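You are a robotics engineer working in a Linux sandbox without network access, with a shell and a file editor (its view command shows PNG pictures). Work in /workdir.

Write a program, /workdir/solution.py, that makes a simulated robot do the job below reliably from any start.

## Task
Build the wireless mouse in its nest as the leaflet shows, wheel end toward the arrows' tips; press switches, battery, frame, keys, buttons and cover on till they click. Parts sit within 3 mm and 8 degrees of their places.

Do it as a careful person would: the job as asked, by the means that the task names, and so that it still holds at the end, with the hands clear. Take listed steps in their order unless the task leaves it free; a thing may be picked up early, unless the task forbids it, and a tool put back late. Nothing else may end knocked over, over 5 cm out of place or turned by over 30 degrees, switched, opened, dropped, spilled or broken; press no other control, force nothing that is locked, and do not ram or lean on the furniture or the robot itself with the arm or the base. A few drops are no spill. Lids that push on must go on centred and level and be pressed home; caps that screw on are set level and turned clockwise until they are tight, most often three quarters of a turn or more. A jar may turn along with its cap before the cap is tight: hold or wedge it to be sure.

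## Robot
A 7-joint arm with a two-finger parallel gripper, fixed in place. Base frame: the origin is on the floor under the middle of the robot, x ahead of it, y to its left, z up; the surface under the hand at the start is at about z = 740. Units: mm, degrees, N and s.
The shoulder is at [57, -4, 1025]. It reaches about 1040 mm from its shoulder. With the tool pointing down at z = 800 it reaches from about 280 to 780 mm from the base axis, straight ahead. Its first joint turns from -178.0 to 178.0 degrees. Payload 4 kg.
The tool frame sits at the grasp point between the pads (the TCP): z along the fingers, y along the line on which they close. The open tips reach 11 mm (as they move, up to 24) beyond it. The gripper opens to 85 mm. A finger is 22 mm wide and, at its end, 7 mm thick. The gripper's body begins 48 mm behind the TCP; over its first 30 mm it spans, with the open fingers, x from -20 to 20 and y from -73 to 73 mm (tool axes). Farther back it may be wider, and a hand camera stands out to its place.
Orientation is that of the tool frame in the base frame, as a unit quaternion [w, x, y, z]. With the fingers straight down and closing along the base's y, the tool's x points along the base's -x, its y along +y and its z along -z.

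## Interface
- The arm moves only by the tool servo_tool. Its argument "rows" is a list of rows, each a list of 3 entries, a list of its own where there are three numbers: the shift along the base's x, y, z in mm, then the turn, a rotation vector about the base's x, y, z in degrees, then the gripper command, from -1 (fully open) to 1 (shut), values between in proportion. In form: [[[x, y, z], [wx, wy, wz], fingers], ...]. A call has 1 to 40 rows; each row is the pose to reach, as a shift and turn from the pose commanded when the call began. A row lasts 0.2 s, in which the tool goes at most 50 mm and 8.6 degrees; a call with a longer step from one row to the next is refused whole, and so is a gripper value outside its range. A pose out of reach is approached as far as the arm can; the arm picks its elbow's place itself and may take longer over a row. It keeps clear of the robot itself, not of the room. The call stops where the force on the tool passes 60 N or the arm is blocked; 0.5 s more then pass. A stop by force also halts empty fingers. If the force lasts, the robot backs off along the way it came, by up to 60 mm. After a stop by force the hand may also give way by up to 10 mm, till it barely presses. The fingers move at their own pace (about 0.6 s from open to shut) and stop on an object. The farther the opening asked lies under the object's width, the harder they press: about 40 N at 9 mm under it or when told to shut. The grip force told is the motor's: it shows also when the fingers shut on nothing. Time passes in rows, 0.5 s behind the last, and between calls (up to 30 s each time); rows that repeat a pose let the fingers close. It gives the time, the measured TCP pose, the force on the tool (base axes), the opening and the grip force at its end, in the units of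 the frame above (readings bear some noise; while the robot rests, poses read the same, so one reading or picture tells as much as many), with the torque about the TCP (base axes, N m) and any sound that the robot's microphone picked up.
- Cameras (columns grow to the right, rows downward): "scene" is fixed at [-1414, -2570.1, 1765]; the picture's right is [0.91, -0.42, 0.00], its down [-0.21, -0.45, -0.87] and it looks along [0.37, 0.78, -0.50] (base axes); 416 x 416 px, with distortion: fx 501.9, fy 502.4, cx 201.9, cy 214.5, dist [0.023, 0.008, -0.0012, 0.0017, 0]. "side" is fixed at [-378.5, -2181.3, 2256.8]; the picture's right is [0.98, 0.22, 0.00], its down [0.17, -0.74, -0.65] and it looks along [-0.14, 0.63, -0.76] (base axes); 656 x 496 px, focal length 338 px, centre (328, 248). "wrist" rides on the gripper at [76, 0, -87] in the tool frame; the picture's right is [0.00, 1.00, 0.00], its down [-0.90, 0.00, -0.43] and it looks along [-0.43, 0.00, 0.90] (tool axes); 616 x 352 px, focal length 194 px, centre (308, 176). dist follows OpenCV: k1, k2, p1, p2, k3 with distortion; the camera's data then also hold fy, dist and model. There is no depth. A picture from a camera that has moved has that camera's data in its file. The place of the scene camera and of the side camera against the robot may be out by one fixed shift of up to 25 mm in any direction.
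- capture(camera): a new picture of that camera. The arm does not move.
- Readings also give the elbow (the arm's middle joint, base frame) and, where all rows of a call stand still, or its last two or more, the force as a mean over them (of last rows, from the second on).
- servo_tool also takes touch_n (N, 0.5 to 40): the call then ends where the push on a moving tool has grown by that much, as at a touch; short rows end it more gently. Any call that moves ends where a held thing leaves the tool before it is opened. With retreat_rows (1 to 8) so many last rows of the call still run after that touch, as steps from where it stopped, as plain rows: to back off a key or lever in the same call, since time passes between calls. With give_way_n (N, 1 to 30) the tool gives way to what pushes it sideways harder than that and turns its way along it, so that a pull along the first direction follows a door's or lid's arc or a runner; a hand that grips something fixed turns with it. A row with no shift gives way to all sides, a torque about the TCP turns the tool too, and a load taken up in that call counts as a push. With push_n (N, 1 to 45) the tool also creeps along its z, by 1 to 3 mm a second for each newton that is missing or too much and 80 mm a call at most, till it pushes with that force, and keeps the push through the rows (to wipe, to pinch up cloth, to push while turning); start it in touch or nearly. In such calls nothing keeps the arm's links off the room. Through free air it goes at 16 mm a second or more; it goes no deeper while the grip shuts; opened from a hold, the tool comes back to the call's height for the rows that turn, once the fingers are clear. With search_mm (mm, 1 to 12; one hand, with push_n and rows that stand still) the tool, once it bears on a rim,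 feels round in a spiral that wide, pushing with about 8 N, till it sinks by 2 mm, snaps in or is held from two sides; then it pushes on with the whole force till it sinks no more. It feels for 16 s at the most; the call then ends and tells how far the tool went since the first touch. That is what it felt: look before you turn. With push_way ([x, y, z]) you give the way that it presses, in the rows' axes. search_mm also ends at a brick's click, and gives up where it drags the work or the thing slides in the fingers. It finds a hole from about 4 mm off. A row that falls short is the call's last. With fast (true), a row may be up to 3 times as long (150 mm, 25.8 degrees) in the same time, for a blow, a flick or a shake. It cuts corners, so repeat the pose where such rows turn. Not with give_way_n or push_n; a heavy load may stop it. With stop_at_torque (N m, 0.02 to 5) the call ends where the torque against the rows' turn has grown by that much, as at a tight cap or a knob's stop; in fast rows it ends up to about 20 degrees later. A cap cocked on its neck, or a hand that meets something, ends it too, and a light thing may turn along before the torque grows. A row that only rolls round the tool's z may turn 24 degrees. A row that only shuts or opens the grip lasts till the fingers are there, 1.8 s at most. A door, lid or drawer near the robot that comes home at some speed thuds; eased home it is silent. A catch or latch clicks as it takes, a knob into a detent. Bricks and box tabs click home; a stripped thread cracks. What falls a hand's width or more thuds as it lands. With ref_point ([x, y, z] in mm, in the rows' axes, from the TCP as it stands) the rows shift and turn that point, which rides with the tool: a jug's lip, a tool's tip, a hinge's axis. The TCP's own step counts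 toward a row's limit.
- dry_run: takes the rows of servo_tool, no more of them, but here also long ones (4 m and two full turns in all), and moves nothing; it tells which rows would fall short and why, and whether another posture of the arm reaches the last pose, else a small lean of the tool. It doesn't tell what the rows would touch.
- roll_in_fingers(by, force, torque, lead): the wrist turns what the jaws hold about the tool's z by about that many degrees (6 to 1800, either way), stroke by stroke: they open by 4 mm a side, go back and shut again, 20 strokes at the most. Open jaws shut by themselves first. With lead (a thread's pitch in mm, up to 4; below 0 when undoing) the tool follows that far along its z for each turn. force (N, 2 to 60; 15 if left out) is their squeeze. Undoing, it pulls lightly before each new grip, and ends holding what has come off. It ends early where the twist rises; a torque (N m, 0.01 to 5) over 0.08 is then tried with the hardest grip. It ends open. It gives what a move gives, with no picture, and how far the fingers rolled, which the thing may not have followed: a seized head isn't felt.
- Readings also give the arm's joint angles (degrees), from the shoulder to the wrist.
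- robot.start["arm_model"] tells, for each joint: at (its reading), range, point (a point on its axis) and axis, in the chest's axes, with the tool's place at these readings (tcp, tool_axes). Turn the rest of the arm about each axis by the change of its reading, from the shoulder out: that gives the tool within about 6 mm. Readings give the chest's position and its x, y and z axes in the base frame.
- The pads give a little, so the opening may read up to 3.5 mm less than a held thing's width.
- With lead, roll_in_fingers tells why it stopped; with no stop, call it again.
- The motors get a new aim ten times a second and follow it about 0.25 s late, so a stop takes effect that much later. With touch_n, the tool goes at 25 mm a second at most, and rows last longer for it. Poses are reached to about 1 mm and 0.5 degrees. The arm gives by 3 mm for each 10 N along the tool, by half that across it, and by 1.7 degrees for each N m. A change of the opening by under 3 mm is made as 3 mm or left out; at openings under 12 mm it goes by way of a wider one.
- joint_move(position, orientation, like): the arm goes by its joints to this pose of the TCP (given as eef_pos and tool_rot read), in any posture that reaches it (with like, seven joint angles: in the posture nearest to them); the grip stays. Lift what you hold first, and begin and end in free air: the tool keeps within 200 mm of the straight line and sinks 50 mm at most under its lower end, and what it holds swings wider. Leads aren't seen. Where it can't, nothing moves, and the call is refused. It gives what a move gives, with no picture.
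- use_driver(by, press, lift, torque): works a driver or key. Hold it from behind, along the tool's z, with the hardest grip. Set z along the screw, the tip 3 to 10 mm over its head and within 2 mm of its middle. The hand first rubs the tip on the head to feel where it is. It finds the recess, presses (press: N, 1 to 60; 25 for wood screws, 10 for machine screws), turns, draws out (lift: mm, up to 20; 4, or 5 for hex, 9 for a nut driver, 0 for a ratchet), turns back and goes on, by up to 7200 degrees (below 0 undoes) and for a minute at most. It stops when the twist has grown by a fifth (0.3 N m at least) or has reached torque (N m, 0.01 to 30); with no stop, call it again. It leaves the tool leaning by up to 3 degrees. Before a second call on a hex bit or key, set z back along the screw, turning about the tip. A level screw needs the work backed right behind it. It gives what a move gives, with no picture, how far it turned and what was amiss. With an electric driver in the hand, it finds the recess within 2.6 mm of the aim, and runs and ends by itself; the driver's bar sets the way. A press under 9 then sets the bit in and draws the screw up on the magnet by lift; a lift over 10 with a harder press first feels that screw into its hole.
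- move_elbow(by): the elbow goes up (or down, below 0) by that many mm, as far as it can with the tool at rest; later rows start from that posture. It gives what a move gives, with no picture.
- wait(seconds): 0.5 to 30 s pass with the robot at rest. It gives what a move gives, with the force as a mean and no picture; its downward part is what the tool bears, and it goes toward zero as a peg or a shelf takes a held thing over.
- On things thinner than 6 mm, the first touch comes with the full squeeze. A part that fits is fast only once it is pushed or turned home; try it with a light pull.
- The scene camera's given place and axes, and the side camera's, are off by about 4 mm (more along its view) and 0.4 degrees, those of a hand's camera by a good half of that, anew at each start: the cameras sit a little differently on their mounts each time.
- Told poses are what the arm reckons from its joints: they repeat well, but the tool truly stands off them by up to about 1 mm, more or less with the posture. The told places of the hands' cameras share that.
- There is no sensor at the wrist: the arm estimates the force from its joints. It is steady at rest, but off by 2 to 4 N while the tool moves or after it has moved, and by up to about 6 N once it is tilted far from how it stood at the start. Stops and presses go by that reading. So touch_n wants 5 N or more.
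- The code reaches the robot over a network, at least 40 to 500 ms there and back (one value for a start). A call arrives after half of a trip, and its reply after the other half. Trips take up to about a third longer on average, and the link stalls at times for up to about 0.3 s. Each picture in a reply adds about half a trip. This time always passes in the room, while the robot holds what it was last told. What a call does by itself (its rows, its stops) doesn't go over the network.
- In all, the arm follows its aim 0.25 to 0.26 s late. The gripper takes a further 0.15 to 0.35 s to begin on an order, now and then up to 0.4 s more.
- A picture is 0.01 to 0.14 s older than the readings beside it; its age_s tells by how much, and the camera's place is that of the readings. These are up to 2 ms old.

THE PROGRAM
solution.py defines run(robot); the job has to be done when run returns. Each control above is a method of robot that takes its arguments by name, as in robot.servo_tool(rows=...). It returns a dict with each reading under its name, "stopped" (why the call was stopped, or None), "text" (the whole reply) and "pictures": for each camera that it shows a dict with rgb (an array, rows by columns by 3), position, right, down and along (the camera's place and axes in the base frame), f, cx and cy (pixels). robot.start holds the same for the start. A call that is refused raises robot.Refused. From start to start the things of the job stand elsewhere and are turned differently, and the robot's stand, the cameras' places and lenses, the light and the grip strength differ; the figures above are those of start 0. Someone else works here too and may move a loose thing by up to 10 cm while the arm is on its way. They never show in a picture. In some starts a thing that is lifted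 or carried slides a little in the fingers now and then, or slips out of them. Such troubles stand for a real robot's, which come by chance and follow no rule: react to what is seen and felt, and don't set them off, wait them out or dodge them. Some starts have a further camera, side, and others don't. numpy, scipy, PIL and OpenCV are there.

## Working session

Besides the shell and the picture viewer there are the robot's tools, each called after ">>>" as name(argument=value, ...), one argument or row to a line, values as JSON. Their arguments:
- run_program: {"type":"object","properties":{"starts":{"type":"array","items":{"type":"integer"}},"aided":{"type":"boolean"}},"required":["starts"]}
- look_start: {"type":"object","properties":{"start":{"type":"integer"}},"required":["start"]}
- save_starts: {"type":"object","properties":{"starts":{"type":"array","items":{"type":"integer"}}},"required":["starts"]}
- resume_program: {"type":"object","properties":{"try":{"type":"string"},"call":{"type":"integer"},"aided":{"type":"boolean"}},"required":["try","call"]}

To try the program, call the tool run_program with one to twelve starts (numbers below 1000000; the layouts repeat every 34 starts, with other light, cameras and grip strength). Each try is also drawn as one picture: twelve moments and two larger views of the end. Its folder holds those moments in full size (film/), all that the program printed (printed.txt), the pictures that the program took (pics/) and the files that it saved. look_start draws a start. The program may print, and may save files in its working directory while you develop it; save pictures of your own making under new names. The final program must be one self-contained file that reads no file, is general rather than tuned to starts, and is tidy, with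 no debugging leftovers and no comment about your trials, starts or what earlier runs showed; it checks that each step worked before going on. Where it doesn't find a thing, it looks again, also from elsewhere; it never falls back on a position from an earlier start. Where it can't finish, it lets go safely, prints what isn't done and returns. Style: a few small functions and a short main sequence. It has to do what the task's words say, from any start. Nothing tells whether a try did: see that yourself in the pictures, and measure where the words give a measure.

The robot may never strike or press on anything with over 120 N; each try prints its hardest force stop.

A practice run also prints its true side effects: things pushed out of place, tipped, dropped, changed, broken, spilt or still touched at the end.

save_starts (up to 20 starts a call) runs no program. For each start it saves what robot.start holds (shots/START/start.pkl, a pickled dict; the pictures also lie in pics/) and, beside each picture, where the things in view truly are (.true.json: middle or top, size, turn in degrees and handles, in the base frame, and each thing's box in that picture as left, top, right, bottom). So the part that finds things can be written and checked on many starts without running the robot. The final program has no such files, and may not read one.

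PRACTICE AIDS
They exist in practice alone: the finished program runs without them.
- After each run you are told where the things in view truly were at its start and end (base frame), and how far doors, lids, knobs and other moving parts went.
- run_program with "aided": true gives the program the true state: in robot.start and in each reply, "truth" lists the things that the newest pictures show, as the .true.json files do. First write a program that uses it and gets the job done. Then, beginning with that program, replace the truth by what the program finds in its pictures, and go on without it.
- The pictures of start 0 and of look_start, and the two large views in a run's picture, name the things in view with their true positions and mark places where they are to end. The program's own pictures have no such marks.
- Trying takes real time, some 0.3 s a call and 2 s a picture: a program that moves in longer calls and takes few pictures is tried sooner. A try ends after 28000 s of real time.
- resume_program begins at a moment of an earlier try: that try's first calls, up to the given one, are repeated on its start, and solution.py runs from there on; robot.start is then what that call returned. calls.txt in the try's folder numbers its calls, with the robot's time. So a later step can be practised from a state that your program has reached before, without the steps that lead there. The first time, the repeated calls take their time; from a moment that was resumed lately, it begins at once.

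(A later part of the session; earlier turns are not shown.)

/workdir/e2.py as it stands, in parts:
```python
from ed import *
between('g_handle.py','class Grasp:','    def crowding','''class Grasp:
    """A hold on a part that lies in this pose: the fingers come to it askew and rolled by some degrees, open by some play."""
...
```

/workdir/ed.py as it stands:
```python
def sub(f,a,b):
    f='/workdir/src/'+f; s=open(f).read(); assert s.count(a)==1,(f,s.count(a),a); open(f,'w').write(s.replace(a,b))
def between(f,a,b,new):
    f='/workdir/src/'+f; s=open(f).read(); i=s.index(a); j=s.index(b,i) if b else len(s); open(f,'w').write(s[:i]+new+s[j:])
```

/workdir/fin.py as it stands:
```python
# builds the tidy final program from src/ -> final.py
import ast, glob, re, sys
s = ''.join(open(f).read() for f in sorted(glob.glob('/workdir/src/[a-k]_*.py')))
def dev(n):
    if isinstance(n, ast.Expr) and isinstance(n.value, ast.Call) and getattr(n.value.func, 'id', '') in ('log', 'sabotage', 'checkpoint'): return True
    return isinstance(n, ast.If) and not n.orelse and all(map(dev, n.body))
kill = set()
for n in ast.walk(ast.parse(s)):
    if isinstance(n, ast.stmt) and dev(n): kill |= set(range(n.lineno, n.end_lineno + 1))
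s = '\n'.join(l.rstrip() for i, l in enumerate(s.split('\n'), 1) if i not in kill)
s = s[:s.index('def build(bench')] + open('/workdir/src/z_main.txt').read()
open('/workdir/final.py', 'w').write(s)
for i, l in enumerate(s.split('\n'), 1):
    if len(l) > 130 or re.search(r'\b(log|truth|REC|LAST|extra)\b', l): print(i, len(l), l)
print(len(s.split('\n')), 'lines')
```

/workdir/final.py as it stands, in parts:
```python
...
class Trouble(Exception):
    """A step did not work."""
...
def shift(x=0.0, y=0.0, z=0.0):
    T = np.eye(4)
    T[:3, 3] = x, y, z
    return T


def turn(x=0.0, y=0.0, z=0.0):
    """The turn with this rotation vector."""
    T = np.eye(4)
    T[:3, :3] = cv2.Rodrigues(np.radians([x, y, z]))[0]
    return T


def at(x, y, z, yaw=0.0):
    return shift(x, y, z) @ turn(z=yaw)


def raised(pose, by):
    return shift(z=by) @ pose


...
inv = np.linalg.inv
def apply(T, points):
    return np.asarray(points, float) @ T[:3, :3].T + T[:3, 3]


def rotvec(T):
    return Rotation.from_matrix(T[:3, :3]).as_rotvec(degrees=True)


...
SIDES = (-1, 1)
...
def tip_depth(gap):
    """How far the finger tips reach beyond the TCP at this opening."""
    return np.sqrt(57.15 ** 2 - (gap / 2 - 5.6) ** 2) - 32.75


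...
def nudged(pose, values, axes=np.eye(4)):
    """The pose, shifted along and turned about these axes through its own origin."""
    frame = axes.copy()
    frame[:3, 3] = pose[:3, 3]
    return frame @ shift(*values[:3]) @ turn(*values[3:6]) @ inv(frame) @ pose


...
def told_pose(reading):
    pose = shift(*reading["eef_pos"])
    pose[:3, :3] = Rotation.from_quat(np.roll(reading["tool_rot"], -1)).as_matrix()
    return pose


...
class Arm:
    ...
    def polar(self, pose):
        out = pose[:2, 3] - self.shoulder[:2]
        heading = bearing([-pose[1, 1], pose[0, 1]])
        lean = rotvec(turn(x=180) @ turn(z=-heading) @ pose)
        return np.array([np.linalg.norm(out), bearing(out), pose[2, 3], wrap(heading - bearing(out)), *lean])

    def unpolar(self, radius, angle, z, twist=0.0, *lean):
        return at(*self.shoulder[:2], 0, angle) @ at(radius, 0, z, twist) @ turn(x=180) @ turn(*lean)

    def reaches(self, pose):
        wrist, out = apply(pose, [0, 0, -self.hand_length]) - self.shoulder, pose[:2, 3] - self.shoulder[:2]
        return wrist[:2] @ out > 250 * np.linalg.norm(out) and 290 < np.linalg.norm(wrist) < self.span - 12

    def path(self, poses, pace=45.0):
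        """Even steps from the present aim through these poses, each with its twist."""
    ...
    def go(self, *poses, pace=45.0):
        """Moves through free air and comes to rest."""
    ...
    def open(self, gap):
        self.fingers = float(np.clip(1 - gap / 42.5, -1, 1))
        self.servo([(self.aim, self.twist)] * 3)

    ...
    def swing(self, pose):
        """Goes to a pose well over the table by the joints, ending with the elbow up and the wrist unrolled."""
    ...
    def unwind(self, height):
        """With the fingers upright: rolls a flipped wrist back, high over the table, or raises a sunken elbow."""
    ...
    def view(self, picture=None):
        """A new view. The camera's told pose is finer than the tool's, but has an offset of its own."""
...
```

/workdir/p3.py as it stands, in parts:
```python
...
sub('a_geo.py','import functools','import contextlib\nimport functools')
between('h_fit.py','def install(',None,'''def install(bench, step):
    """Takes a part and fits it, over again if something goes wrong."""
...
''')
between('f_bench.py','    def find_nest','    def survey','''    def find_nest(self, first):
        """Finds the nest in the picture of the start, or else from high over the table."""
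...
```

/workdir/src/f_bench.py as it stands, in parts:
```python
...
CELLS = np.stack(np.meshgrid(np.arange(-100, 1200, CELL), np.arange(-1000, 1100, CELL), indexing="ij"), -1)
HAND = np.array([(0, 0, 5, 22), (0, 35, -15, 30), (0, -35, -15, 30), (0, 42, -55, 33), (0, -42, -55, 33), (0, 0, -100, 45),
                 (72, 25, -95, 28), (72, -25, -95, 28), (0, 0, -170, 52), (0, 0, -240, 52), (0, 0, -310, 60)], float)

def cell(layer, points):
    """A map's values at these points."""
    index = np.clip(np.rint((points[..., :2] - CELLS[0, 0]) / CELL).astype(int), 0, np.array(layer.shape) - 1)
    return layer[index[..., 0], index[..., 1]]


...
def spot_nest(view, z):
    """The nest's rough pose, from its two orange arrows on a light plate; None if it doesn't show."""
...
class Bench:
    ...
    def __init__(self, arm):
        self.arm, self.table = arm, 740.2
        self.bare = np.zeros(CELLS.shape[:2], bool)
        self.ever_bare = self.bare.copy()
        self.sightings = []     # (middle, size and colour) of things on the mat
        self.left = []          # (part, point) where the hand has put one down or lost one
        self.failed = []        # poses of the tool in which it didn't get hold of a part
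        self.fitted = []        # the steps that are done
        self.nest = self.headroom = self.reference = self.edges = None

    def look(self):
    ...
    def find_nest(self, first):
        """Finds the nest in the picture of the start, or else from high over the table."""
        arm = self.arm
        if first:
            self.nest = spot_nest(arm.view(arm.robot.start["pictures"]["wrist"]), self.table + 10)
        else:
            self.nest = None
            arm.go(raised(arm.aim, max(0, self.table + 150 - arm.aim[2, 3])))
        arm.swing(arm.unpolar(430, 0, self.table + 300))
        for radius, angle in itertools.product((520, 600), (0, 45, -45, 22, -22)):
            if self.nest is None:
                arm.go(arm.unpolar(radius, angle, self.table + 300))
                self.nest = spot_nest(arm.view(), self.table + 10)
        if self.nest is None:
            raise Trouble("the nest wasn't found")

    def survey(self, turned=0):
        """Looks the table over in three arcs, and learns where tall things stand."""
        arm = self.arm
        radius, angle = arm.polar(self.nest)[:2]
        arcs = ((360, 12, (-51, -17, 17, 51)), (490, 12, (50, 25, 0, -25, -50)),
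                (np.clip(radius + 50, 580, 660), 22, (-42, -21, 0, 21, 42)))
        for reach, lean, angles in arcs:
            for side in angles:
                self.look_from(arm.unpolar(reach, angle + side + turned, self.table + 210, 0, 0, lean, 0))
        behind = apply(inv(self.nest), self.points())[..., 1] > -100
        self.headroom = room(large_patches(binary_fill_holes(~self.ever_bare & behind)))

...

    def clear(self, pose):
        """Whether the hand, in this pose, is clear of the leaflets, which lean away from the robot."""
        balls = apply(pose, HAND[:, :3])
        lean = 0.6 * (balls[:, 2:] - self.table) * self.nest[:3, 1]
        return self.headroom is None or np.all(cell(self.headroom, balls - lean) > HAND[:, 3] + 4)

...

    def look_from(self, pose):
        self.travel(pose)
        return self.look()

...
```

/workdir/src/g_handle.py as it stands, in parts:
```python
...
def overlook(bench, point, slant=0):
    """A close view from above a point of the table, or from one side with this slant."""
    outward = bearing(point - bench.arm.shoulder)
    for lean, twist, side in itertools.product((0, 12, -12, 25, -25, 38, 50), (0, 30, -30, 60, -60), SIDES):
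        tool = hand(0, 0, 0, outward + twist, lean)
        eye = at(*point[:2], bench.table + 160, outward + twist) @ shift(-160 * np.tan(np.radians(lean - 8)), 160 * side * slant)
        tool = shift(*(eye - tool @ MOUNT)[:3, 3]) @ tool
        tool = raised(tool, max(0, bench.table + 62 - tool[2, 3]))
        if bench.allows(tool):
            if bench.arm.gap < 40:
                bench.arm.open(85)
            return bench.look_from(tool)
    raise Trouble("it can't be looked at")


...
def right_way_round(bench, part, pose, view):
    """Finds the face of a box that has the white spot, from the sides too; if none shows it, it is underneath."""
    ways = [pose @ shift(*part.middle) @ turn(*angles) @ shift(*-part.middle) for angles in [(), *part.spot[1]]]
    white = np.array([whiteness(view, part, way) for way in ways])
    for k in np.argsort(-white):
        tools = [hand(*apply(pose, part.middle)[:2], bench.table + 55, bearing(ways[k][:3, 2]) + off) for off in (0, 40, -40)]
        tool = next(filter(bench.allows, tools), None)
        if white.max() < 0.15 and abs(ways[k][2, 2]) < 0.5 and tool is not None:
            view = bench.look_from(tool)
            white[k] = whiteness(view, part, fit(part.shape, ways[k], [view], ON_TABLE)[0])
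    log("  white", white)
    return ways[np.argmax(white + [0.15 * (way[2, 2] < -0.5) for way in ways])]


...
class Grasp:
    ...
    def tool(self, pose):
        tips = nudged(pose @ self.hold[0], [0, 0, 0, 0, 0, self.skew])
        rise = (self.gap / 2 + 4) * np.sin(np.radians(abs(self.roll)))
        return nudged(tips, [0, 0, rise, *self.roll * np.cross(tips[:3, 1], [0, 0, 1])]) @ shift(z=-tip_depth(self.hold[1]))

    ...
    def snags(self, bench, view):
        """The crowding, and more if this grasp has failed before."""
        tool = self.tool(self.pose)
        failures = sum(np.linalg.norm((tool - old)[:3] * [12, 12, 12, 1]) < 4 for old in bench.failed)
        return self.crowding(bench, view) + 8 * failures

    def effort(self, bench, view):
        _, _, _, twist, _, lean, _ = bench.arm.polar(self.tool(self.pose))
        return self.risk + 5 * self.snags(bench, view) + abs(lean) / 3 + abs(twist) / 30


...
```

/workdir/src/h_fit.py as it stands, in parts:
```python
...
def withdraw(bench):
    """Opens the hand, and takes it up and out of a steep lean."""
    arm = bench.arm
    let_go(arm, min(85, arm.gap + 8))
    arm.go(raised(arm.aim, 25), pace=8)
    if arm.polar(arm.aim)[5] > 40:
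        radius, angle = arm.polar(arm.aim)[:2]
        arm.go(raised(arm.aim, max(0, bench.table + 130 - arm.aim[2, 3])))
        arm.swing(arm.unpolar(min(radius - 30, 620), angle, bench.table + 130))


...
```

View /workdir/v/a.png

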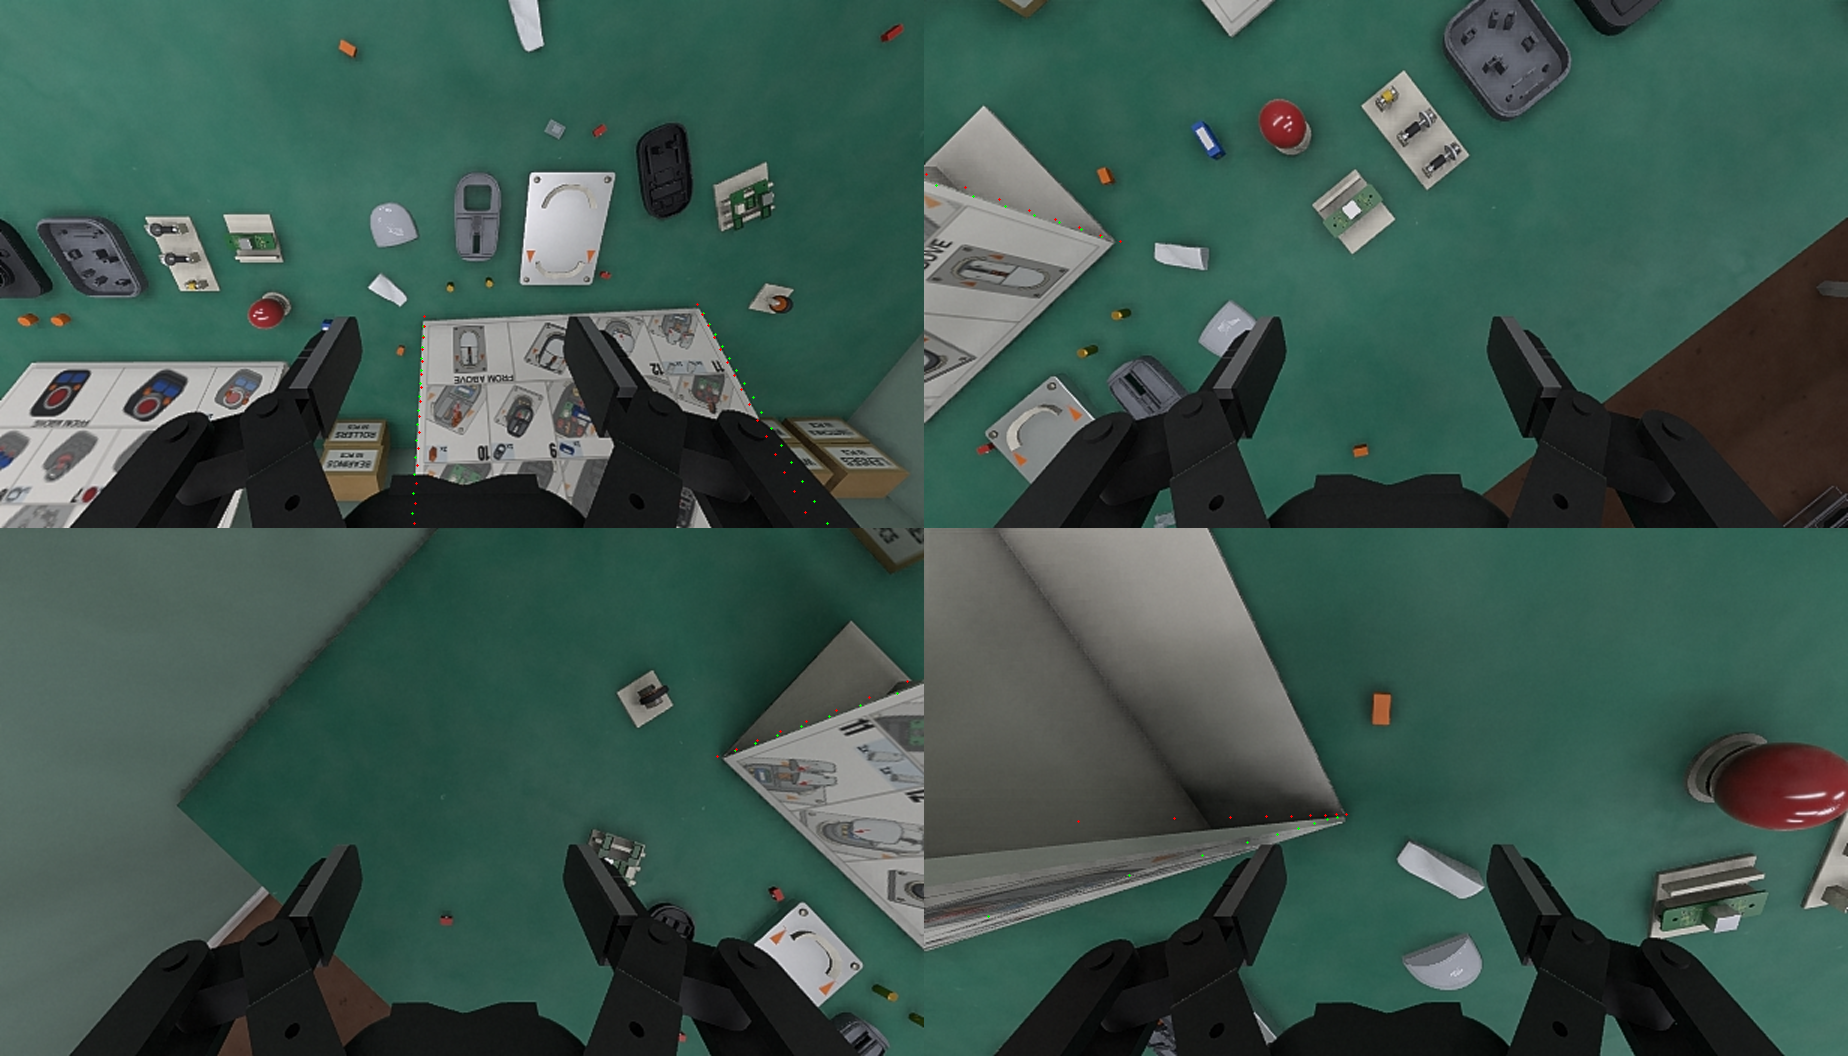

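```bash
cd /workdir && cat > lf4.py <<'E'
import pickle, numpy as np, glob, sys
from final import *
np.set_printoptions(suppress=True, precision=0, linewidth=200)
def load(d):
    f=open(d+'/rec.pkl','rb'); R=[]
    try:
        while 1:
            n,k,o=pickle.load(f); o.pop('pictures',None); R.append((n,k,o))
    except (EOFError, pickle.UnpicklingError): return R
def surf(x0,x1,y0,y1,z0,z1,s=5):
    g=np.stack(np.meshgrid(*[np.linspace(a,b,int(abs(b-a)/s)+2) for a,b in((x0,x1),(y0,y1),(z0,z1))]),-1).reshape(-1,3); return g
def model(gap):
    t,h=tip_depth(gap),gap/2
    return {'finger':np.vstack([surf(-11,11,s*h,s*(h+7),t-37,t) for s in SIDES]+[surf(-9,9,s*(h+7),s*(h+15),t-45,t-8) for s in SIDES]),
      'knuckle':np.vstack([surf(-19,19,0,s*(h+30),-70,t-50,8) for s in SIDES]),
      'body':surf(-37,37,-40,40,-150,-70,10),'cam':surf(62,90,-45,45,-112,-80,8),'wrist':surf(-40,40,-40,40,-340,-150,20)}
def dist(l):
    x,y,z=l.T; y=y+96.5
    s=np.clip((y*0.46+z*0.888),0,297); return np.sqrt(np.maximum(abs(x)-210,0)**2+(y-0.46*s)**2+(z-0.888*s)**2)
def scan(d,lim=12):
    R=load(d); T=[t for n,k,o in R for t in o.get('truth') or [] if t['name']=='mouse leaflet'][0]
    L=inv(at(*T['centre'][:2],740,T['yaw'])); last=None; c0=np.array(T['centre'])
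    for i,(n,k,o) in enumerate(R):
        for t in o.get('truth') or []:
            if t['name']=='mouse leaflet' and np.linalg.norm(t['centre']-c0)>1.5:
                print(' ',i,'MOVED',t['centre']-c0,t['yaw']); c0=np.array(t['centre']); L=inv(at(*t['centre'][:2],740,t['yaw']))
        if n=='servo_tool' and last is not None:
            P=told_pose(last); best=(1e9,)
            ps=[P]+[shift(*r[0])@nudged(P,[0,0,0,*r[1]]) for r in k['rows']]
            if max(np.hypot(p[0,3]-60,p[1,3]) for p in ps)>560:
                M=model(max(last['finger_gap'],o['finger_gap']))
                for j,(a,b) in enumerate(zip(ps,ps[1:])):
                    for f in (0.33,0.67,1):
                        p=nudged(a,f*np.r_[(b-a)[:3,3],rotvec(b@inv(a))])
                        for name,pts in M.items():
                            v=dist(apply(L@p,pts)).min()
                            if v<best[0]: best=(v,name,j,len(ps)-1,apply(L,p[:3,3]))
                if best[0]<lim: print(' ',i,'%.0f'%best[0],*best[1:],'gap',o['finger_gap'],'F',o['wrist_force'],o['stopped'] or '')
        if 'eef_pos' in o: last=o
if __name__=='__main__':
  for d in sys.argv[1:]: print(d); scan('runs/'+d)
E
python lf4.py 043_start71 044_start105 044_start68 044_start71 043_start68 044_start102 044_start86 044_start120 033_start3
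```

```text
043_start71
  612 10 knuckle 5 8 [277.  -9.  46.] gap 78.1 F [0.3, -0.4, 0.1] 
  614 10 knuckle 0 11 [277. -10.  45.] gap 78.1 F [1.5, -1.0, 0.0] 
  619 MOVED [-44.  14.   0.] -54.0
  625 MOVED [28.  6.  0.] -48.0
  625 0 finger 10 15 [244. -97.  62.] gap 85.1 F [0.7, -2.2, 0.0] 
044_start105
  50 MOVED [6. 2. 0.] -46.0
  50 0 finger 11 15 [240. -93.  63.] gap 85.2 F [-0.1, -1.8, -1.1] 
  52 0 finger 1 5 [248. -91.  62.] gap 85.2 F [-0.2, -1.7, -1.0] 
  54 0 finger 0 3 [248. -91.  62.] gap 75.6 F [-0.6, -2.0, 1.6] 
  55 0 finger 0 11 [248. -91.  63.] gap 75.3 F [0.5, -1.3, 0.3] 
  57 1 knuckle 1 11 [272. -18.  43.] gap 75.3 F [-0.8, -1.6, 0.2] 
  58 5 knuckle 0 3 [272. -18.  22.] gap 50.5 F [1.3, -0.7, 0.6] 
  59 12 knuckle 0 3 [273. -18.  24.] gap 58.3 F [0.9, -2.0, 1.0] 
  60 10 knuckle 3 6 [273. -18.  48.] gap 58.3 F [0.3, -1.2, -1.8] 
  61 0 finger 8 11 [247. -90.  64.] gap 58.3 F [1.1, -2.1, -0.8] 
  63 0 finger 0 3 [247. -90.  63.] gap 72.5 F [2.0, -2.9, -1.1] 
  64 MOVED [0. 2. 0.] -45.0
  64 0 finger 0 11 [248. -96.  63.] gap 72.5 F [-0.6, -1.5, -1.4] 
  66 5 knuckle 3 11 [280. -26.  37.] gap 72.5 F [-0.7, -1.2, -0.2] 
  67 5 knuckle 0 3 [280. -27.  20.] gap 57.7 F [-1.2, -1.5, 1.5] 
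  70 12 knuckle 1 18 [280. -27.  74.] gap 57.7 F [0.0, -0.1, 0.1] 
044_start68
  51 0 cam 8 14 [ 172. -101.   72.] gap 85.3 F [-0.7, -0.2, 0.3] 
  53 0 finger 1 5 [234. -88.  74.] gap 85.3 F [-0.8, -0.2, 0.3] 
  55 0 finger 0 3 [234. -88.  74.] gap 27.2 F [-0.5, -2.0, 0.6] 
  56 1 cam 0 19 [234. -87.  73.] gap 27.2 F [-1.2, -0.3, 0.3] 
  58 MOVED [1. 3. 0.] -87.0
  58 9 body 8 11 [260. -46.  28.] gap 27.2 F [-0.8, -1.7, 0.2] 
  59 10 body 0 3 [260. -46.  28.] gap 0.0 F [-1.2, -0.8, 3.6] 
  60 9 body 0 3 [260. -46.  30.] gap 8.0 F [-0.8, -0.4, 0.6] 
  61 10 body 0 6 [261. -46.  30.] gap 8.0 F [-0.9, 1.0, -0.2] 
  63 0 finger 15 19 [237. -88.  73.] gap 85.3 F [0.0, -1.6, 0.0] 
  65 0 finger 0 3 [237. -89.  73.] gap 32.1 F [0.0, -1.6, 0.0] 
  66 0 cam 6 15 [250. -60.  73.] gap 32.1 F [-0.8, -1.6, 1.5] 
  68 6 cam 9 11 [263. -29.  29.] gap 32.1 F [-0.1, -1.2, 1.3] 
  69 6 cam 0 3 [263. -29.  29.] gap 0.0 F [-1.3, -2.0, 1.6] 
  70 6 cam 0 3 [263. -29.  29.] gap 8.0 F [-1.0, -2.2, 2.4] 
  71 7 cam 0 6 [263. -29.  32.] gap 8.0 F [-0.3, -0.7, 0.1] 
  72 9 finger 0 3 [263. -30.  55.] gap 85.3 F [-0.2, -0.6, 0.1] 
  73 0 finger 12 16 [237. -89.  74.] gap 85.3 F [-1.0, -0.6, 0.7] 
  75 0 finger 0 3 [237. -89.  73.] gap 33.6 F [-1.0, -0.6, 0.7] 
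  76 3 finger 0 17 [237. -89.  73.] gap 33.6 F [-1.4, -2.8, 0.0] 
  83 MOVED [-26.  46.   0.] -94.0
  85 5 knuckle 3 7 [290. -30.  73.] gap 85.3 F [-1.5, 0.0, 0.6] 
  87 5 knuckle 0 3 [290. -30.  73.] gap 27.2 F [-1.6, 0.1, 0.7] 
044_start71
  49 MOVED [2. 1. 0.] -47.0
  49 0 finger 11 15 [241. -93.  62.] gap 85.1 F [1.9, -0.6, 0.1] 
  51 0 finger 1 5 [249. -90.  63.] gap 85.1 F [1.9, -0.6, 0.2] 
  53 0 finger 0 3 [249. -90.  63.] gap 73.2 F [-0.5, -2.4, 2.5] 
  54 0 finger 0 11 [249. -91.  63.] gap 73.2 F [3.3, -0.9, 0.4] 
  56 6 knuckle 0 11 [273. -11.  49.] gap 73.2 F [1.6, -1.0, -0.3] 
  57 9 knuckle 0 3 [274. -11.  24.] gap 58.0 F [0.3, -2.3, 1.0] 
  60 8 knuckle 2 18 [272. -21.  81.] gap 58.0 F [1.1, 0.1, 0.4] 
043_start68
  486 0 finger 9 14 [205. -96.  73.] gap 85.3 F [-0.2, 1.4, 0.7] 
  488 0 finger 0 3 [237. -90.  73.] gap 33.6 F [-0.3, 1.3, 0.7] 
  489 0 cam 3 14 [242. -79.  73.] gap 33.6 F [-1.4, -1.0, 2.0] 
  491 10 cam 8 11 [255. -46.  29.] gap 33.6 F [-0.1, -0.7, 0.4] 
  492 10 cam 0 3 [255. -46.  29.] gap 0.0 F [0.8, -0.4, 1.3] 
  493 10 cam 0 3 [255. -46.  29.] gap 8.0 F [0.8, -0.3, 1.4] 
  494 10 cam 0 6 [255. -46.  31.] gap 8.0 F [-1.0, -0.4, 0.3] 
  495 1 finger 0 3 [255. -46.  54.] gap 84.8 F [-0.9, -0.4, 0.3] 
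  496 0 finger 0 22 [255. -46.  55.] gap 84.8 F [1.0, 0.2, 1.0] 
  501 0 cam 9 14 [ 185. -106.   72.] gap 84.8 F [-0.1, 0.9, -0.3] 
  503 5 finger 0 6 [238. -96.  74.] gap 84.8 F [-0.7, 0.7, 1.1] 
  516 0 finger 5 9 [206. -94.  63.] gap 84.8 F [-0.1, 0.6, 0.5] 
  518 0 finger 0 7 [206. -94.  63.] gap 84.8 F [-0.8, 1.6, 0.8] 
  573 0 cam 10 15 [ 180. -100.   62.] gap 85.3 F [-0.5, -0.4, 0.4] 
  575 0 cam 3 9 [177. -97.  68.] gap 85.3 F [-0.5, 1.0, 1.8] 
  577 0 cam 0 3 [ 152. -101.   73.] gap 85.3 F [-0.6, 1.0, 1.8] 
  578 0 cam 0 6 [ 152. -101.   75.] gap 85.3 F [-0.7, 0.9, -0.9] 
  579 0 cam 0 3 [ 152. -102.   98.] gap 85.3 F [-0.7, 0.9, -1.0] 
  580 0 cam 0 19 [ 152. -102.   98.] gap 85.3 F [-0.5, 0.8, 0.6] 
  588 0 finger 2 6 [205. -93.  62.] gap 85.3 F [-1.6, 1.0, 0.0] 
  590 0 finger 0 7 [204. -93.  63.] gap 85.3 F [-0.5, 0.7, 0.6] 
  620 1 finger 18 22 [206. -96.  63.] gap 85.3 F [-0.2, 0.4, 0.3] 
  622 0 cam 1 7 [216. -97.  63.] gap 85.3 F [-1.9, 1.8, 1.1] 
  652 0 finger 16 19 [206. -94.  63.] gap 85.3 F [-0.8, -0.6, -0.9] 
  654 0 cam 1 7 [226. -96.  64.] gap 85.3 F [-0.6, 0.8, 1.7] 
  656 5 cam 2 8 [ 227. -121.   74.] gap 85.3 F [-0.5, -0.3, 0.6] 
  668 5 finger 5 9 [237. -96.  74.] gap 85.3 F [-0.8, -0.2, 1.7] 
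  670 5 finger 0 6 [237. -96.  73.] gap 85.3 F [-0.9, 0.3, 0.5] 
  683 0 finger 6 9 [206. -94.  62.] gap 85.3 F [0.3, 0.3, 0.4] 
  685 0 finger 1 7 [215. -94.  64.] gap 85.3 F [0.6, -0.4, 0.2] 
  716 1 cam 18 22 [205. -96.  63.] gap 85.3 F [-1.2, 0.0, 0.5] 
  718 1 cam 1 7 [215. -97.  64.] gap 85.3 F [-0.7, 1.6, 1.4] 
  748 0 cam 15 19 [206. -94.  63.] gap 85.3 F [0.9, 0.1, 0.1] 
  750 0 cam 1 7 [215. -95.  64.] gap 85.3 F [0.1, 1.1, 1.0] 
  768 5 finger 5 9 [238. -96.  74.] gap 85.3 F [-0.4, 0.7, 0.2] 
  770 5 finger 0 6 [238. -96.  74.] gap 85.3 F [-0.8, 0.6, 0.3] 
  783 0 finger 6 9 [207. -94.  63.] gap 85.3 F [-0.2, 0.6, 1.0] 
  785 0 cam 1 7 [216. -95.  64.] gap 85.3 F [-0.9, -0.3, 0.2] 
  816 0 cam 18 22 [206. -95.  63.] gap 85.3 F [0.6, 1.4, -0.2] 
  818 0 finger 0 7 [206. -95.  63.] gap 85.3 F [-0.7, 0.6, -0.7] 
  848 0 cam 15 19 [205. -95.  62.] gap 85.3 F [-0.2, 0.3, -1.4] 
  850 0 cam 0 7 [205. -95.  62.] gap 85.3 F [-0.4, -0.1, 1.3] 
  872 5 finger 5 9 [237. -96.  74.] gap 85.3 F [-0.2, -0.5, 1.1] 
  874 5 finger 0 6 [237. -96.  73.] gap 85.3 F [-0.4, 1.1, 0.9] 
  887 0 finger 5 9 [206. -94.  62.] gap 85.3 F [-0.2, 0.7, 0.1] 
  889 0 cam 1 7 [215. -95.  64.] gap 85.3 F [-0.9, -0.2, 0.5] 
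  920 0 cam 19 22 [206. -95.  62.] gap 85.3 F [-0.1, 0.7, 1.0] 
  922 0 cam 0 7 [206. -96.  62.] gap 85.3 F [-0.1, 0.7, 1.6] 
  952 0 finger 15 19 [205. -94.  63.] gap 85.3 F [-1.1, 0.0, 0.8] 
  954 0 finger 0 7 [205. -94.  62.] gap 85.3 F [1.0, 0.1, 0.4] 
  980 5 finger 5 9 [237. -96.  74.] gap 85.3 F [0.1, 0.2, 0.6] 
  982 5 finger 0 6 [237. -96.  74.] gap 85.3 F [0.2, -0.7, 0.5] 
  995 0 finger 5 9 [207. -94.  62.] gap 85.3 F [-1.6, 0.3, 0.3] 
  997 0 finger 0 7 [206. -94.  62.] gap 85.3 F [0.0, 2.8, 0.3] 
  1028 0 finger 18 22 [206. -95.  62.] gap 85.3 F [-0.8, -0.3, -0.1] 
  1030 0 finger 0 7 [206. -95.  62.] gap 85.3 F [-0.8, -0.1, 0.5] 
  1060 0 finger 16 19 [205. -94.  63.] gap 85.3 F [-1.1, 1.7, -0.5] 
  1062 0 cam 1 7 [215. -95.  64.] gap 85.3 F [-0.7, 1.5, 0.7] 
  1092 5 finger 5 9 [238. -96.  74.] gap 85.3 F [-0.5, -0.5, 0.9] 
  1094 5 finger 0 6 [237. -96.  74.] gap 85.3 F [-0.9, 1.1, -0.1] 
  1107 0 finger 5 9 [206. -94.  62.] gap 85.3 F [-0.5, -0.4, 0.9] 
  1109 0 finger 0 7 [206. -94.  62.] gap 85.3 F [-0.6, 0.4, -0.2] 
  1140 0 finger 19 22 [206. -93.  62.] gap 85.3 F [-1.0, -0.3, 0.4] 
  1142 0 cam 3 9 [177. -97.  69.] gap 85.3 F [0.2, 1.1, 0.2] 
  1144 0 cam 0 18 [ 152. -102.   73.] gap 85.3 F [0.2, 1.3, 0.3] 
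  1172 0 finger 15 19 [205. -95.  63.] gap 85.3 F [-0.3, 0.8, 0.1] 
  1174 0 cam 1 7 [225. -96.  65.] gap 85.3 F [-0.7, 0.2, 0.3] 
  1208 5 finger 5 9 [238. -96.  73.] gap 85.3 F [-0.8, 0.5, -0.1] 
  1210 5 finger 0 6 [237. -96.  74.] gap 85.3 F [0.0, -0.2, 0.3] 
  1223 0 finger 5 9 [206. -94.  63.] gap 85.3 F [0.2, 0.4, -0.3] 
  1225 0 finger 1 7 [216. -94.  64.] gap 85.3 F [0.4, 1.4, 1.4] 
  1256 1 cam 19 22 [206. -96.  63.] gap 85.3 F [-0.8, -0.3, 0.2] 
  1258 0 cam 1 7 [215. -97.  64.] gap 85.3 F [0.0, -0.3, -0.2] 
  1288 0 finger 15 19 [206. -95.  62.] gap 85.3 F [0.3, 1.9, 0.4] 
  1290 0 finger 0 7 [206. -95.  63.] gap 85.3 F [-1.0, 0.8, 0.9] 
  1328 5 finger 5 9 [238. -96.  74.] gap 85.3 F [1.1, 0.5, 0.4] 
  1330 5 finger 0 6 [237. -96.  74.] gap 85.3 F [0.1, 0.8, 1.0] 
  1343 0 finger 5 9 [206. -94.  62.] gap 85.3 F [0.0, 0.5, -0.6] 
  1345 0 cam 1 7 [226. -95.  65.] gap 85.3 F [0.3, -0.2, 1.3] 
  1376 0 cam 19 22 [206. -96.  63.] gap 85.3 F [0.4, 1.3, 0.0] 
  1378 0 cam 0 7 [207. -95.  63.] gap 85.3 F [-0.6, 0.9, 0.7] 
  1408 0 finger 15 19 [206. -94.  63.] gap 85.3 F [-0.2, -0.2, 0.4] 
  1410 0 cam 1 7 [216. -95.  64.] gap 85.3 F [-1.0, 0.2, 0.3] 
  1452 5 finger 5 9 [238. -96.  74.] gap 85.3 F [-0.2, 0.3, 1.4] 
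  1454 4 finger 0 6 [238. -95.  74.] gap 85.3 F [0.0, 1.1, 0.8] 
  1467 0 finger 5 9 [206. -94.  63.] gap 85.3 F [0.7, 0.5, 0.1] 
  1469 0 finger 0 7 [206. -93.  62.] gap 85.3 F [-0.2, 1.5, 0.4] 
  1499 0 finger 18 22 [192. -91.  66.] gap 85.3 F [1.3, 1.4, 0.6] 
  1501 0 cam 5 9 [ 152. -101.   74.] gap 85.3 F [-0.4, 0.4, 0.8] 
  1503 0 cam 0 18 [ 152. -101.   73.] gap 85.3 F [0.3, -0.2, -0.3] 
  1532 0 finger 15 19 [206. -95.  62.] gap 85.3 F [-0.1, 0.4, -0.2] 
  1534 0 finger 0 7 [206. -95.  63.] gap 85.3 F [0.9, 0.6, 1.7] 
  1580 5 finger 6 9 [237. -96.  74.] gap 85.3 F [0.2, 0.7, 1.0] 
  1582 5 finger 0 6 [238. -96.  73.] gap 85.3 F [-0.3, 1.0, 1.3] 
  1595 0 finger 5 9 [206. -94.  62.] gap 85.3 F [0.4, 0.0, 0.0] 
  1597 0 cam 1 7 [216. -95.  64.] gap 85.3 F [0.0, 0.4, 0.6] 
  1629 0 finger 17 22 [163. -88.  71.] gap 85.3 F [-0.5, -0.1, -0.4] 
  1631 0 cam 5 9 [ 152. -101.   74.] gap 85.3 F [0.0, 0.3, 1.1] 
  1633 0 cam 1 18 [ 162. -111.   77.] gap 85.3 F [0.4, 0.1, -0.8] 
  1662 0 cam 15 19 [206. -95.  63.] gap 85.3 F [-0.2, 0.8, 0.3] 
  1664 0 finger 0 7 [206. -95.  62.] gap 85.3 F [-0.1, 0.2, 0.4] 
  1714 5 finger 6 9 [238. -96.  73.] gap 85.3 F [0.0, 0.3, 0.5] 
  1716 5 finger 0 6 [237. -96.  74.] gap 85.3 F [-1.0, -0.2, 0.3] 
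  1729 0 cam 5 9 [206. -94.  63.] gap 85.3 F [-1.2, 1.7, 0.7] 
  1731 0 finger 0 7 [206. -94.  63.] gap 85.3 F [-0.1, -0.1, 1.4] 
  1762 0 cam 18 22 [206. -96.  63.] gap 85.3 F [-1.5, -0.4, -0.4] 
  1764 0 cam 0 7 [206. -95.  63.] gap 85.3 F [-0.8, 0.5, 1.7] 
  1794 0 finger 15 19 [205. -95.  62.] gap 85.3 F [0.1, 0.9, 0.1] 
  1796 0 finger 0 7 [205. -95.  62.] gap 85.3 F [-1.7, 0.0, 1.7] 
  1850 5 finger 6 9 [238. -96.  73.] gap 85.3 F [-0.6, -0.1, 0.6] 
  1852 5 finger 0 6 [237. -96.  73.] gap 85.3 F [-0.9, -0.3, 1.0] 
044_start102
  53 2 finger 13 16 [235. -93.  74.] gap 85.2 F [0.2, 0.0, -0.8] 
  55 2 finger 0 5 [235. -93.  73.] gap 85.2 F [0.2, 0.0, -0.8] 
  57 2 finger 0 3 [235. -93.  74.] gap 28.4 F [0.2, 0.1, -0.8] 
  58 3 cam 0 18 [235. -93.  74.] gap 28.4 F [1.8, 0.0, -0.9] 
044_start86
044_start120
033_start3
  288 MOVED [3. 1. 0.] -46.0
  288 0 finger 12 15 [247. -94.  62.] gap 85.1 F [-2.3, 1.1, 0.8] 
  290 0 finger 0 6 [246. -93.  62.] gap 85.1 F [-1.7, 0.3, 0.4] 
  651 9 knuckle 5 8 [275. -17.  47.] gap 77.1 F [-0.8, 1.6, -0.1] 
  653 8 knuckle 4 11 [275. -17.  34.] gap 77.1 F [0.6, 3.0, -0.1] 
  654 10 knuckle 0 3 [275. -17.  21.] gap 0.0 F [-0.8, 2.8, 1.3] stopped in row 1: the held thing left the tool; the commanded pose is now the measured one
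  658 MOVED [-32.   7.   0.] -52.0
  664 MOVED [22.  6.  0.] -47.0
  664 0 finger 10 15 [ 233. -101.   62.] gap 85.1 F [1.4, 1.3, -1.2] 
  666 9 finger 0 3 [272. -89.  62.] gap 73.3 F [1.2, 1.2, -1.2] 
```

```bash
cd /workdir && grep -n "headroom\|\.clear(\|allows(\|self.nest = \|nest is None" src/[a-k]_*.py | cut -c1-170; python - <<'E'
from ed import *
between('f_bench.py', "HAND = np.array(", "\n\ndef cell(", '''HAND = np.array([(0, 0, 5, 22), (0, 0, -100, 45), (0, 0, -170, 52), (0, 0, -240, 52), (0, 0, -310, 60)]
                + [(x, s * y, z, radius) for s in SIDES for x, y, z, radius in
                   ((0, 25, 5, 22), (0, 35, -15, 31), (0, 42, -55, 33), (72, 25, -95, 28))], float)     # balls that hold it
BERTH = 35      # how far the hand keeps from tall things wherever it can
''')
sub('f_bench.py', '''        self.nest = self.headroom = self.reference = self.edges = None
''', '''        self.headroom = np.full(self.bare.shape, np.inf)
        self.nest, self.reference, self.edges = np.eye(4), None, None
''')
between('f_bench.py', "        arm = self.arm\n        if first:", "    def survey", '''        arm, nest = self.arm, None
        if first:
            nest = spot_nest(arm.view(arm.robot.start["pictures"]["wrist"]), self.table + 10)
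        else:
            arm.go(raised(arm.aim, max(0, self.table + 150 - arm.aim[2, 3])))
        arm.swing(arm.unpolar(430, 0, self.table + 300))
        for radius, angle in itertools.product((520, 600), (0, 45, -45, 22, -22)):
            if nest is None:
                arm.go(arm.unpolar(radius, angle, self.table + 300))
                nest = spot_nest(arm.view(), self.table + 10)
        if nest is None:
            raise Trouble("the nest wasn't found")
        self.nest = nest

''')
between('f_bench.py', "    def clear(self, pose):", "    def look_from", '''    def clearances(self, pose):
        """How far each ball of the hand, in this pose, is from the leaflets, which lean away from the robot by 1 in 2."""
        balls = apply(pose, HAND[:, :3])
        return cell(self.headroom, balls - 0.5 * (balls[:, 2:] - self.table) * self.nest[:3, 1]) - 1.12 * HAND[:, 3]

    def tightness(self, pose):
        """How much the hand, in this pose, lacks of its berth."""
        return np.linalg.norm(np.maximum(BERTH - self.clearances(pose), 0))

    def allows(self, pose, margin=6):
        """Whether the hand can come down to this pose."""
        return all(self.arm.reaches(p) and self.clearances(p).min() > margin for p in (pose, raised(pose, 40)))

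    def way_out(self, pose, height):
        """From this pose up to the height, then in small steps to where the hand has its berth."""
        poses = [raised(pose, max(0, height - pose[2, 3]))]
        while self.tightness(poses[-1]) and len(poses) < 15:
            steps = [shift(*apply(turn(z=angle), [8, 0, 2])) @ poses[-1] for angle in range(0, 360, 20)]
            poses.append(min(filter(self.arm.reaches, steps), key=self.tightness, default=poses[-1]))
        return poses

    def way_round(self, start, end):
        """Poses that lead from the start to the end, drawn back from the leaflet as far as need be."""
        arm = self.arm
        margin = min(BERTH, *self.clearances(start), *self.clearances(end)) * 0.75
        for back in (0, 40, 80, 140, 220):
            drawn = [shift(*-back * self.nest[:3, 1]) @ pose for pose in (start, end)]
            poses = [start, *filter(arm.reaches, drawn if back else []), end]
            if all(self.clearances(pose).min() > max(margin, 0) for pose, _ in arm.path(poses, 20)):
                return poses
        raise Trouble("there is no clear way")

    def travel(self, goal):
        """Moves to the goal over the things on the table, and slowly where it is near the leaflet."""
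        arm = self.arm
        below = tip_depth(arm.gap) + (12 if arm.part else 0)
        height = max(self.table + 48 + below, min(arm.aim[2, 3], goal[2, 3]))
        if self.tightness(arm.aim):
            arm.go(*self.way_out(arm.aim, height), pace=10)
        arm.unwind(self.table + 250)
        end, *way_in = self.way_out(goal, height)[::-1]
        way = self.way_round(raised(arm.aim, max(0, height - arm.aim[2, 3])), end)
        arm.go(*way, *([] if way_in else [goal]), pace=32 if arm.part else 45)
        if way_in:
            arm.go(*way_in, goal, pace=10)

''')
sub('g_handle.py', '''    for lean, twist, side in itertools.product((0, 12, -12, 25, -25, 38, 50), (0, 30, -30, 60, -60), SIDES):
''', '''    leans, twists = (0, 12, -12, 25, -25, 38, 50), (0, 30, -30, 60, -60)
    for margin, lean, twist, side in itertools.product((20, 8), leans, twists, SIDES):
''')
sub('g_handle.py', "        if bench.allows(tool):\n            if bench.arm.gap", "        if bench.allows(tool, margin):\n            if bench.arm.gap")
sub('g_handle.py', "tool = next(filter(bench.allows, tools), None)", "tool = next((tool for tool in tools if bench.allows(tool, 20)), None)")
sub('g_handle.py', '''        _, _, _, twist, _, lean, _ = bench.arm.polar(self.tool(self.pose))
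        return self.risk + 5 * self.snags(bench, view) + abs(lean) / 3 + abs(twist) / 30
''', '''        tool = self.tool(self.pose)
        _, _, _, twist, _, lean, _ = bench.arm.polar(tool)
        return self.risk + 5 * self.snags(bench, view) + abs(lean) / 3 + abs(twist) / 30 + bench.tightness(tool) / 4
''')
sub('h_fit.py', '''    if arm.polar(arm.aim)[5] > 40:
        radius, angle = arm.polar(arm.aim)[:2]
        arm.go(raised(arm.aim, max(0, bench.table + 130 - arm.aim[2, 3])))
        arm.swing(arm.unpolar(min(radius - 30, 620), angle, bench.table + 130))
''', '''    radius, angle, _, *turns = arm.polar(arm.aim)
    if turns[2] > 40:
        bench.travel(arm.unpolar(min(radius, 590), angle, bench.table + 130, *turns))
        arm.swing(arm.unpolar(min(radius, 590) - 30, angle, bench.table + 130))
''')
E
python fin.py; for l in $(seq 0 33); do echo -n "$l:"; for d in runs/0{27,28,29,3,4}*_start*; do s=${d##*start}; if [ $((s%34)) = $l ] && ls $d/ck_*.pkl >/dev/null 2>&1; then echo -n " ${d#runs/}"; fi; done; echo; done | cut -c1-120
```

```text
src/f_bench.py:59:        self.nest = self.headroom = self.reference = self.edges = None
src/f_bench.py:83:            self.nest = spot_nest(arm.view(arm.robot.start["pictures"]["wrist"]), self.table + 10)
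src/f_bench.py:85:            self.nest = None
src/f_bench.py:89:            if self.nest is None:
src/f_bench.py:91:                self.nest = spot_nest(arm.view(), self.table + 10)
src/f_bench.py:92:        if self.nest is None:
src/f_bench.py:105:        self.headroom = room(large_patches(binary_fill_holes(~self.ever_bare & behind)))
src/f_bench.py:122:        arm.mount, self.nest = MOUNT @ shift(*values[6:9]) @ turn(*values[9:]), nudged(self.nest, values)
src/f_bench.py:130:        return self.headroom is None or np.all(cell(self.headroom, balls - lean) > HAND[:, 3] + 4)
src/f_bench.py:132:    def allows(self, pose):
src/f_bench.py:134:        return all(self.arm.reaches(p) and self.clear(p) for p in (pose, raised(pose, 40)))
src/f_bench.py:147:            if all(self.clear(pose) for pose, _ in arm.path(poses, 25)[:-1] if apart(pose, start) > 5 < apart(pose, end)):
src/f_bench.py:173:        nest = self.nest if nest is None else nest
src/g_handle.py:16:        if bench.allows(tool):
src/g_handle.py:239:        if grasp.risk < least and bench.allows(grasp.tool(pose)) and (effort := grasp.effort(bench, view)) < least:
src/g_handle.py:301:    spots = bench.points()[::4, ::4][(space > part.size.max() / 2 + 26)[::4, ::4] & (bench.headroom > 130)[::4, ::4]]
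src/g_handle.py:312:            if (bench.allows(tool) and bench.allows(raised(tool, 65)) and (lean <= TIPPED or bench.allows(tool @ shift(z=-45)))
1466 lines
0: 027_start0 043_start68 044_start102 044_start68
1: 027_start1 043_start69 045_start69
2: 029_start2 030_start2 031_start2 032_start2 039_start2 040_start36 041_start2 042_start36
3: 033_start3 043_start71 044_start105 044_start71
4: 043_start72
5: 028_start5 043_start73
6: 033_start6 043_start74
7: 040_start41 042_start41 043_start75
8: 027_start8 039_start8
9: 033_start9 039_start9 041_start9
10: 033_start10 043_start78
11: 033_start11 040_start45 043_start79
12: 033_start12 039_start12
13: 034_start13 043_start81
14: 034_start14 043_start82
15: 034_start15 040_start49 042_start49 043_start83 045_start83
16: 034_start16
17: 034_start17 036_start17
18: 034_start18 036_start18 042_start52 044_start120 044_start86
19: 034_start19
20: 034_start20
21: 036_start21 038_start21
22: 036_start22 040_start22
23: 036_start23 042_start57
24: 036_start24
25: 036_start25
26: 036_start26 040_start26 042_start26
27: 039_start27
28: 039_start28
29: 039_start29
30: 039_start30
31: 039_start31
32: 039_start32
33: 039_start33
```

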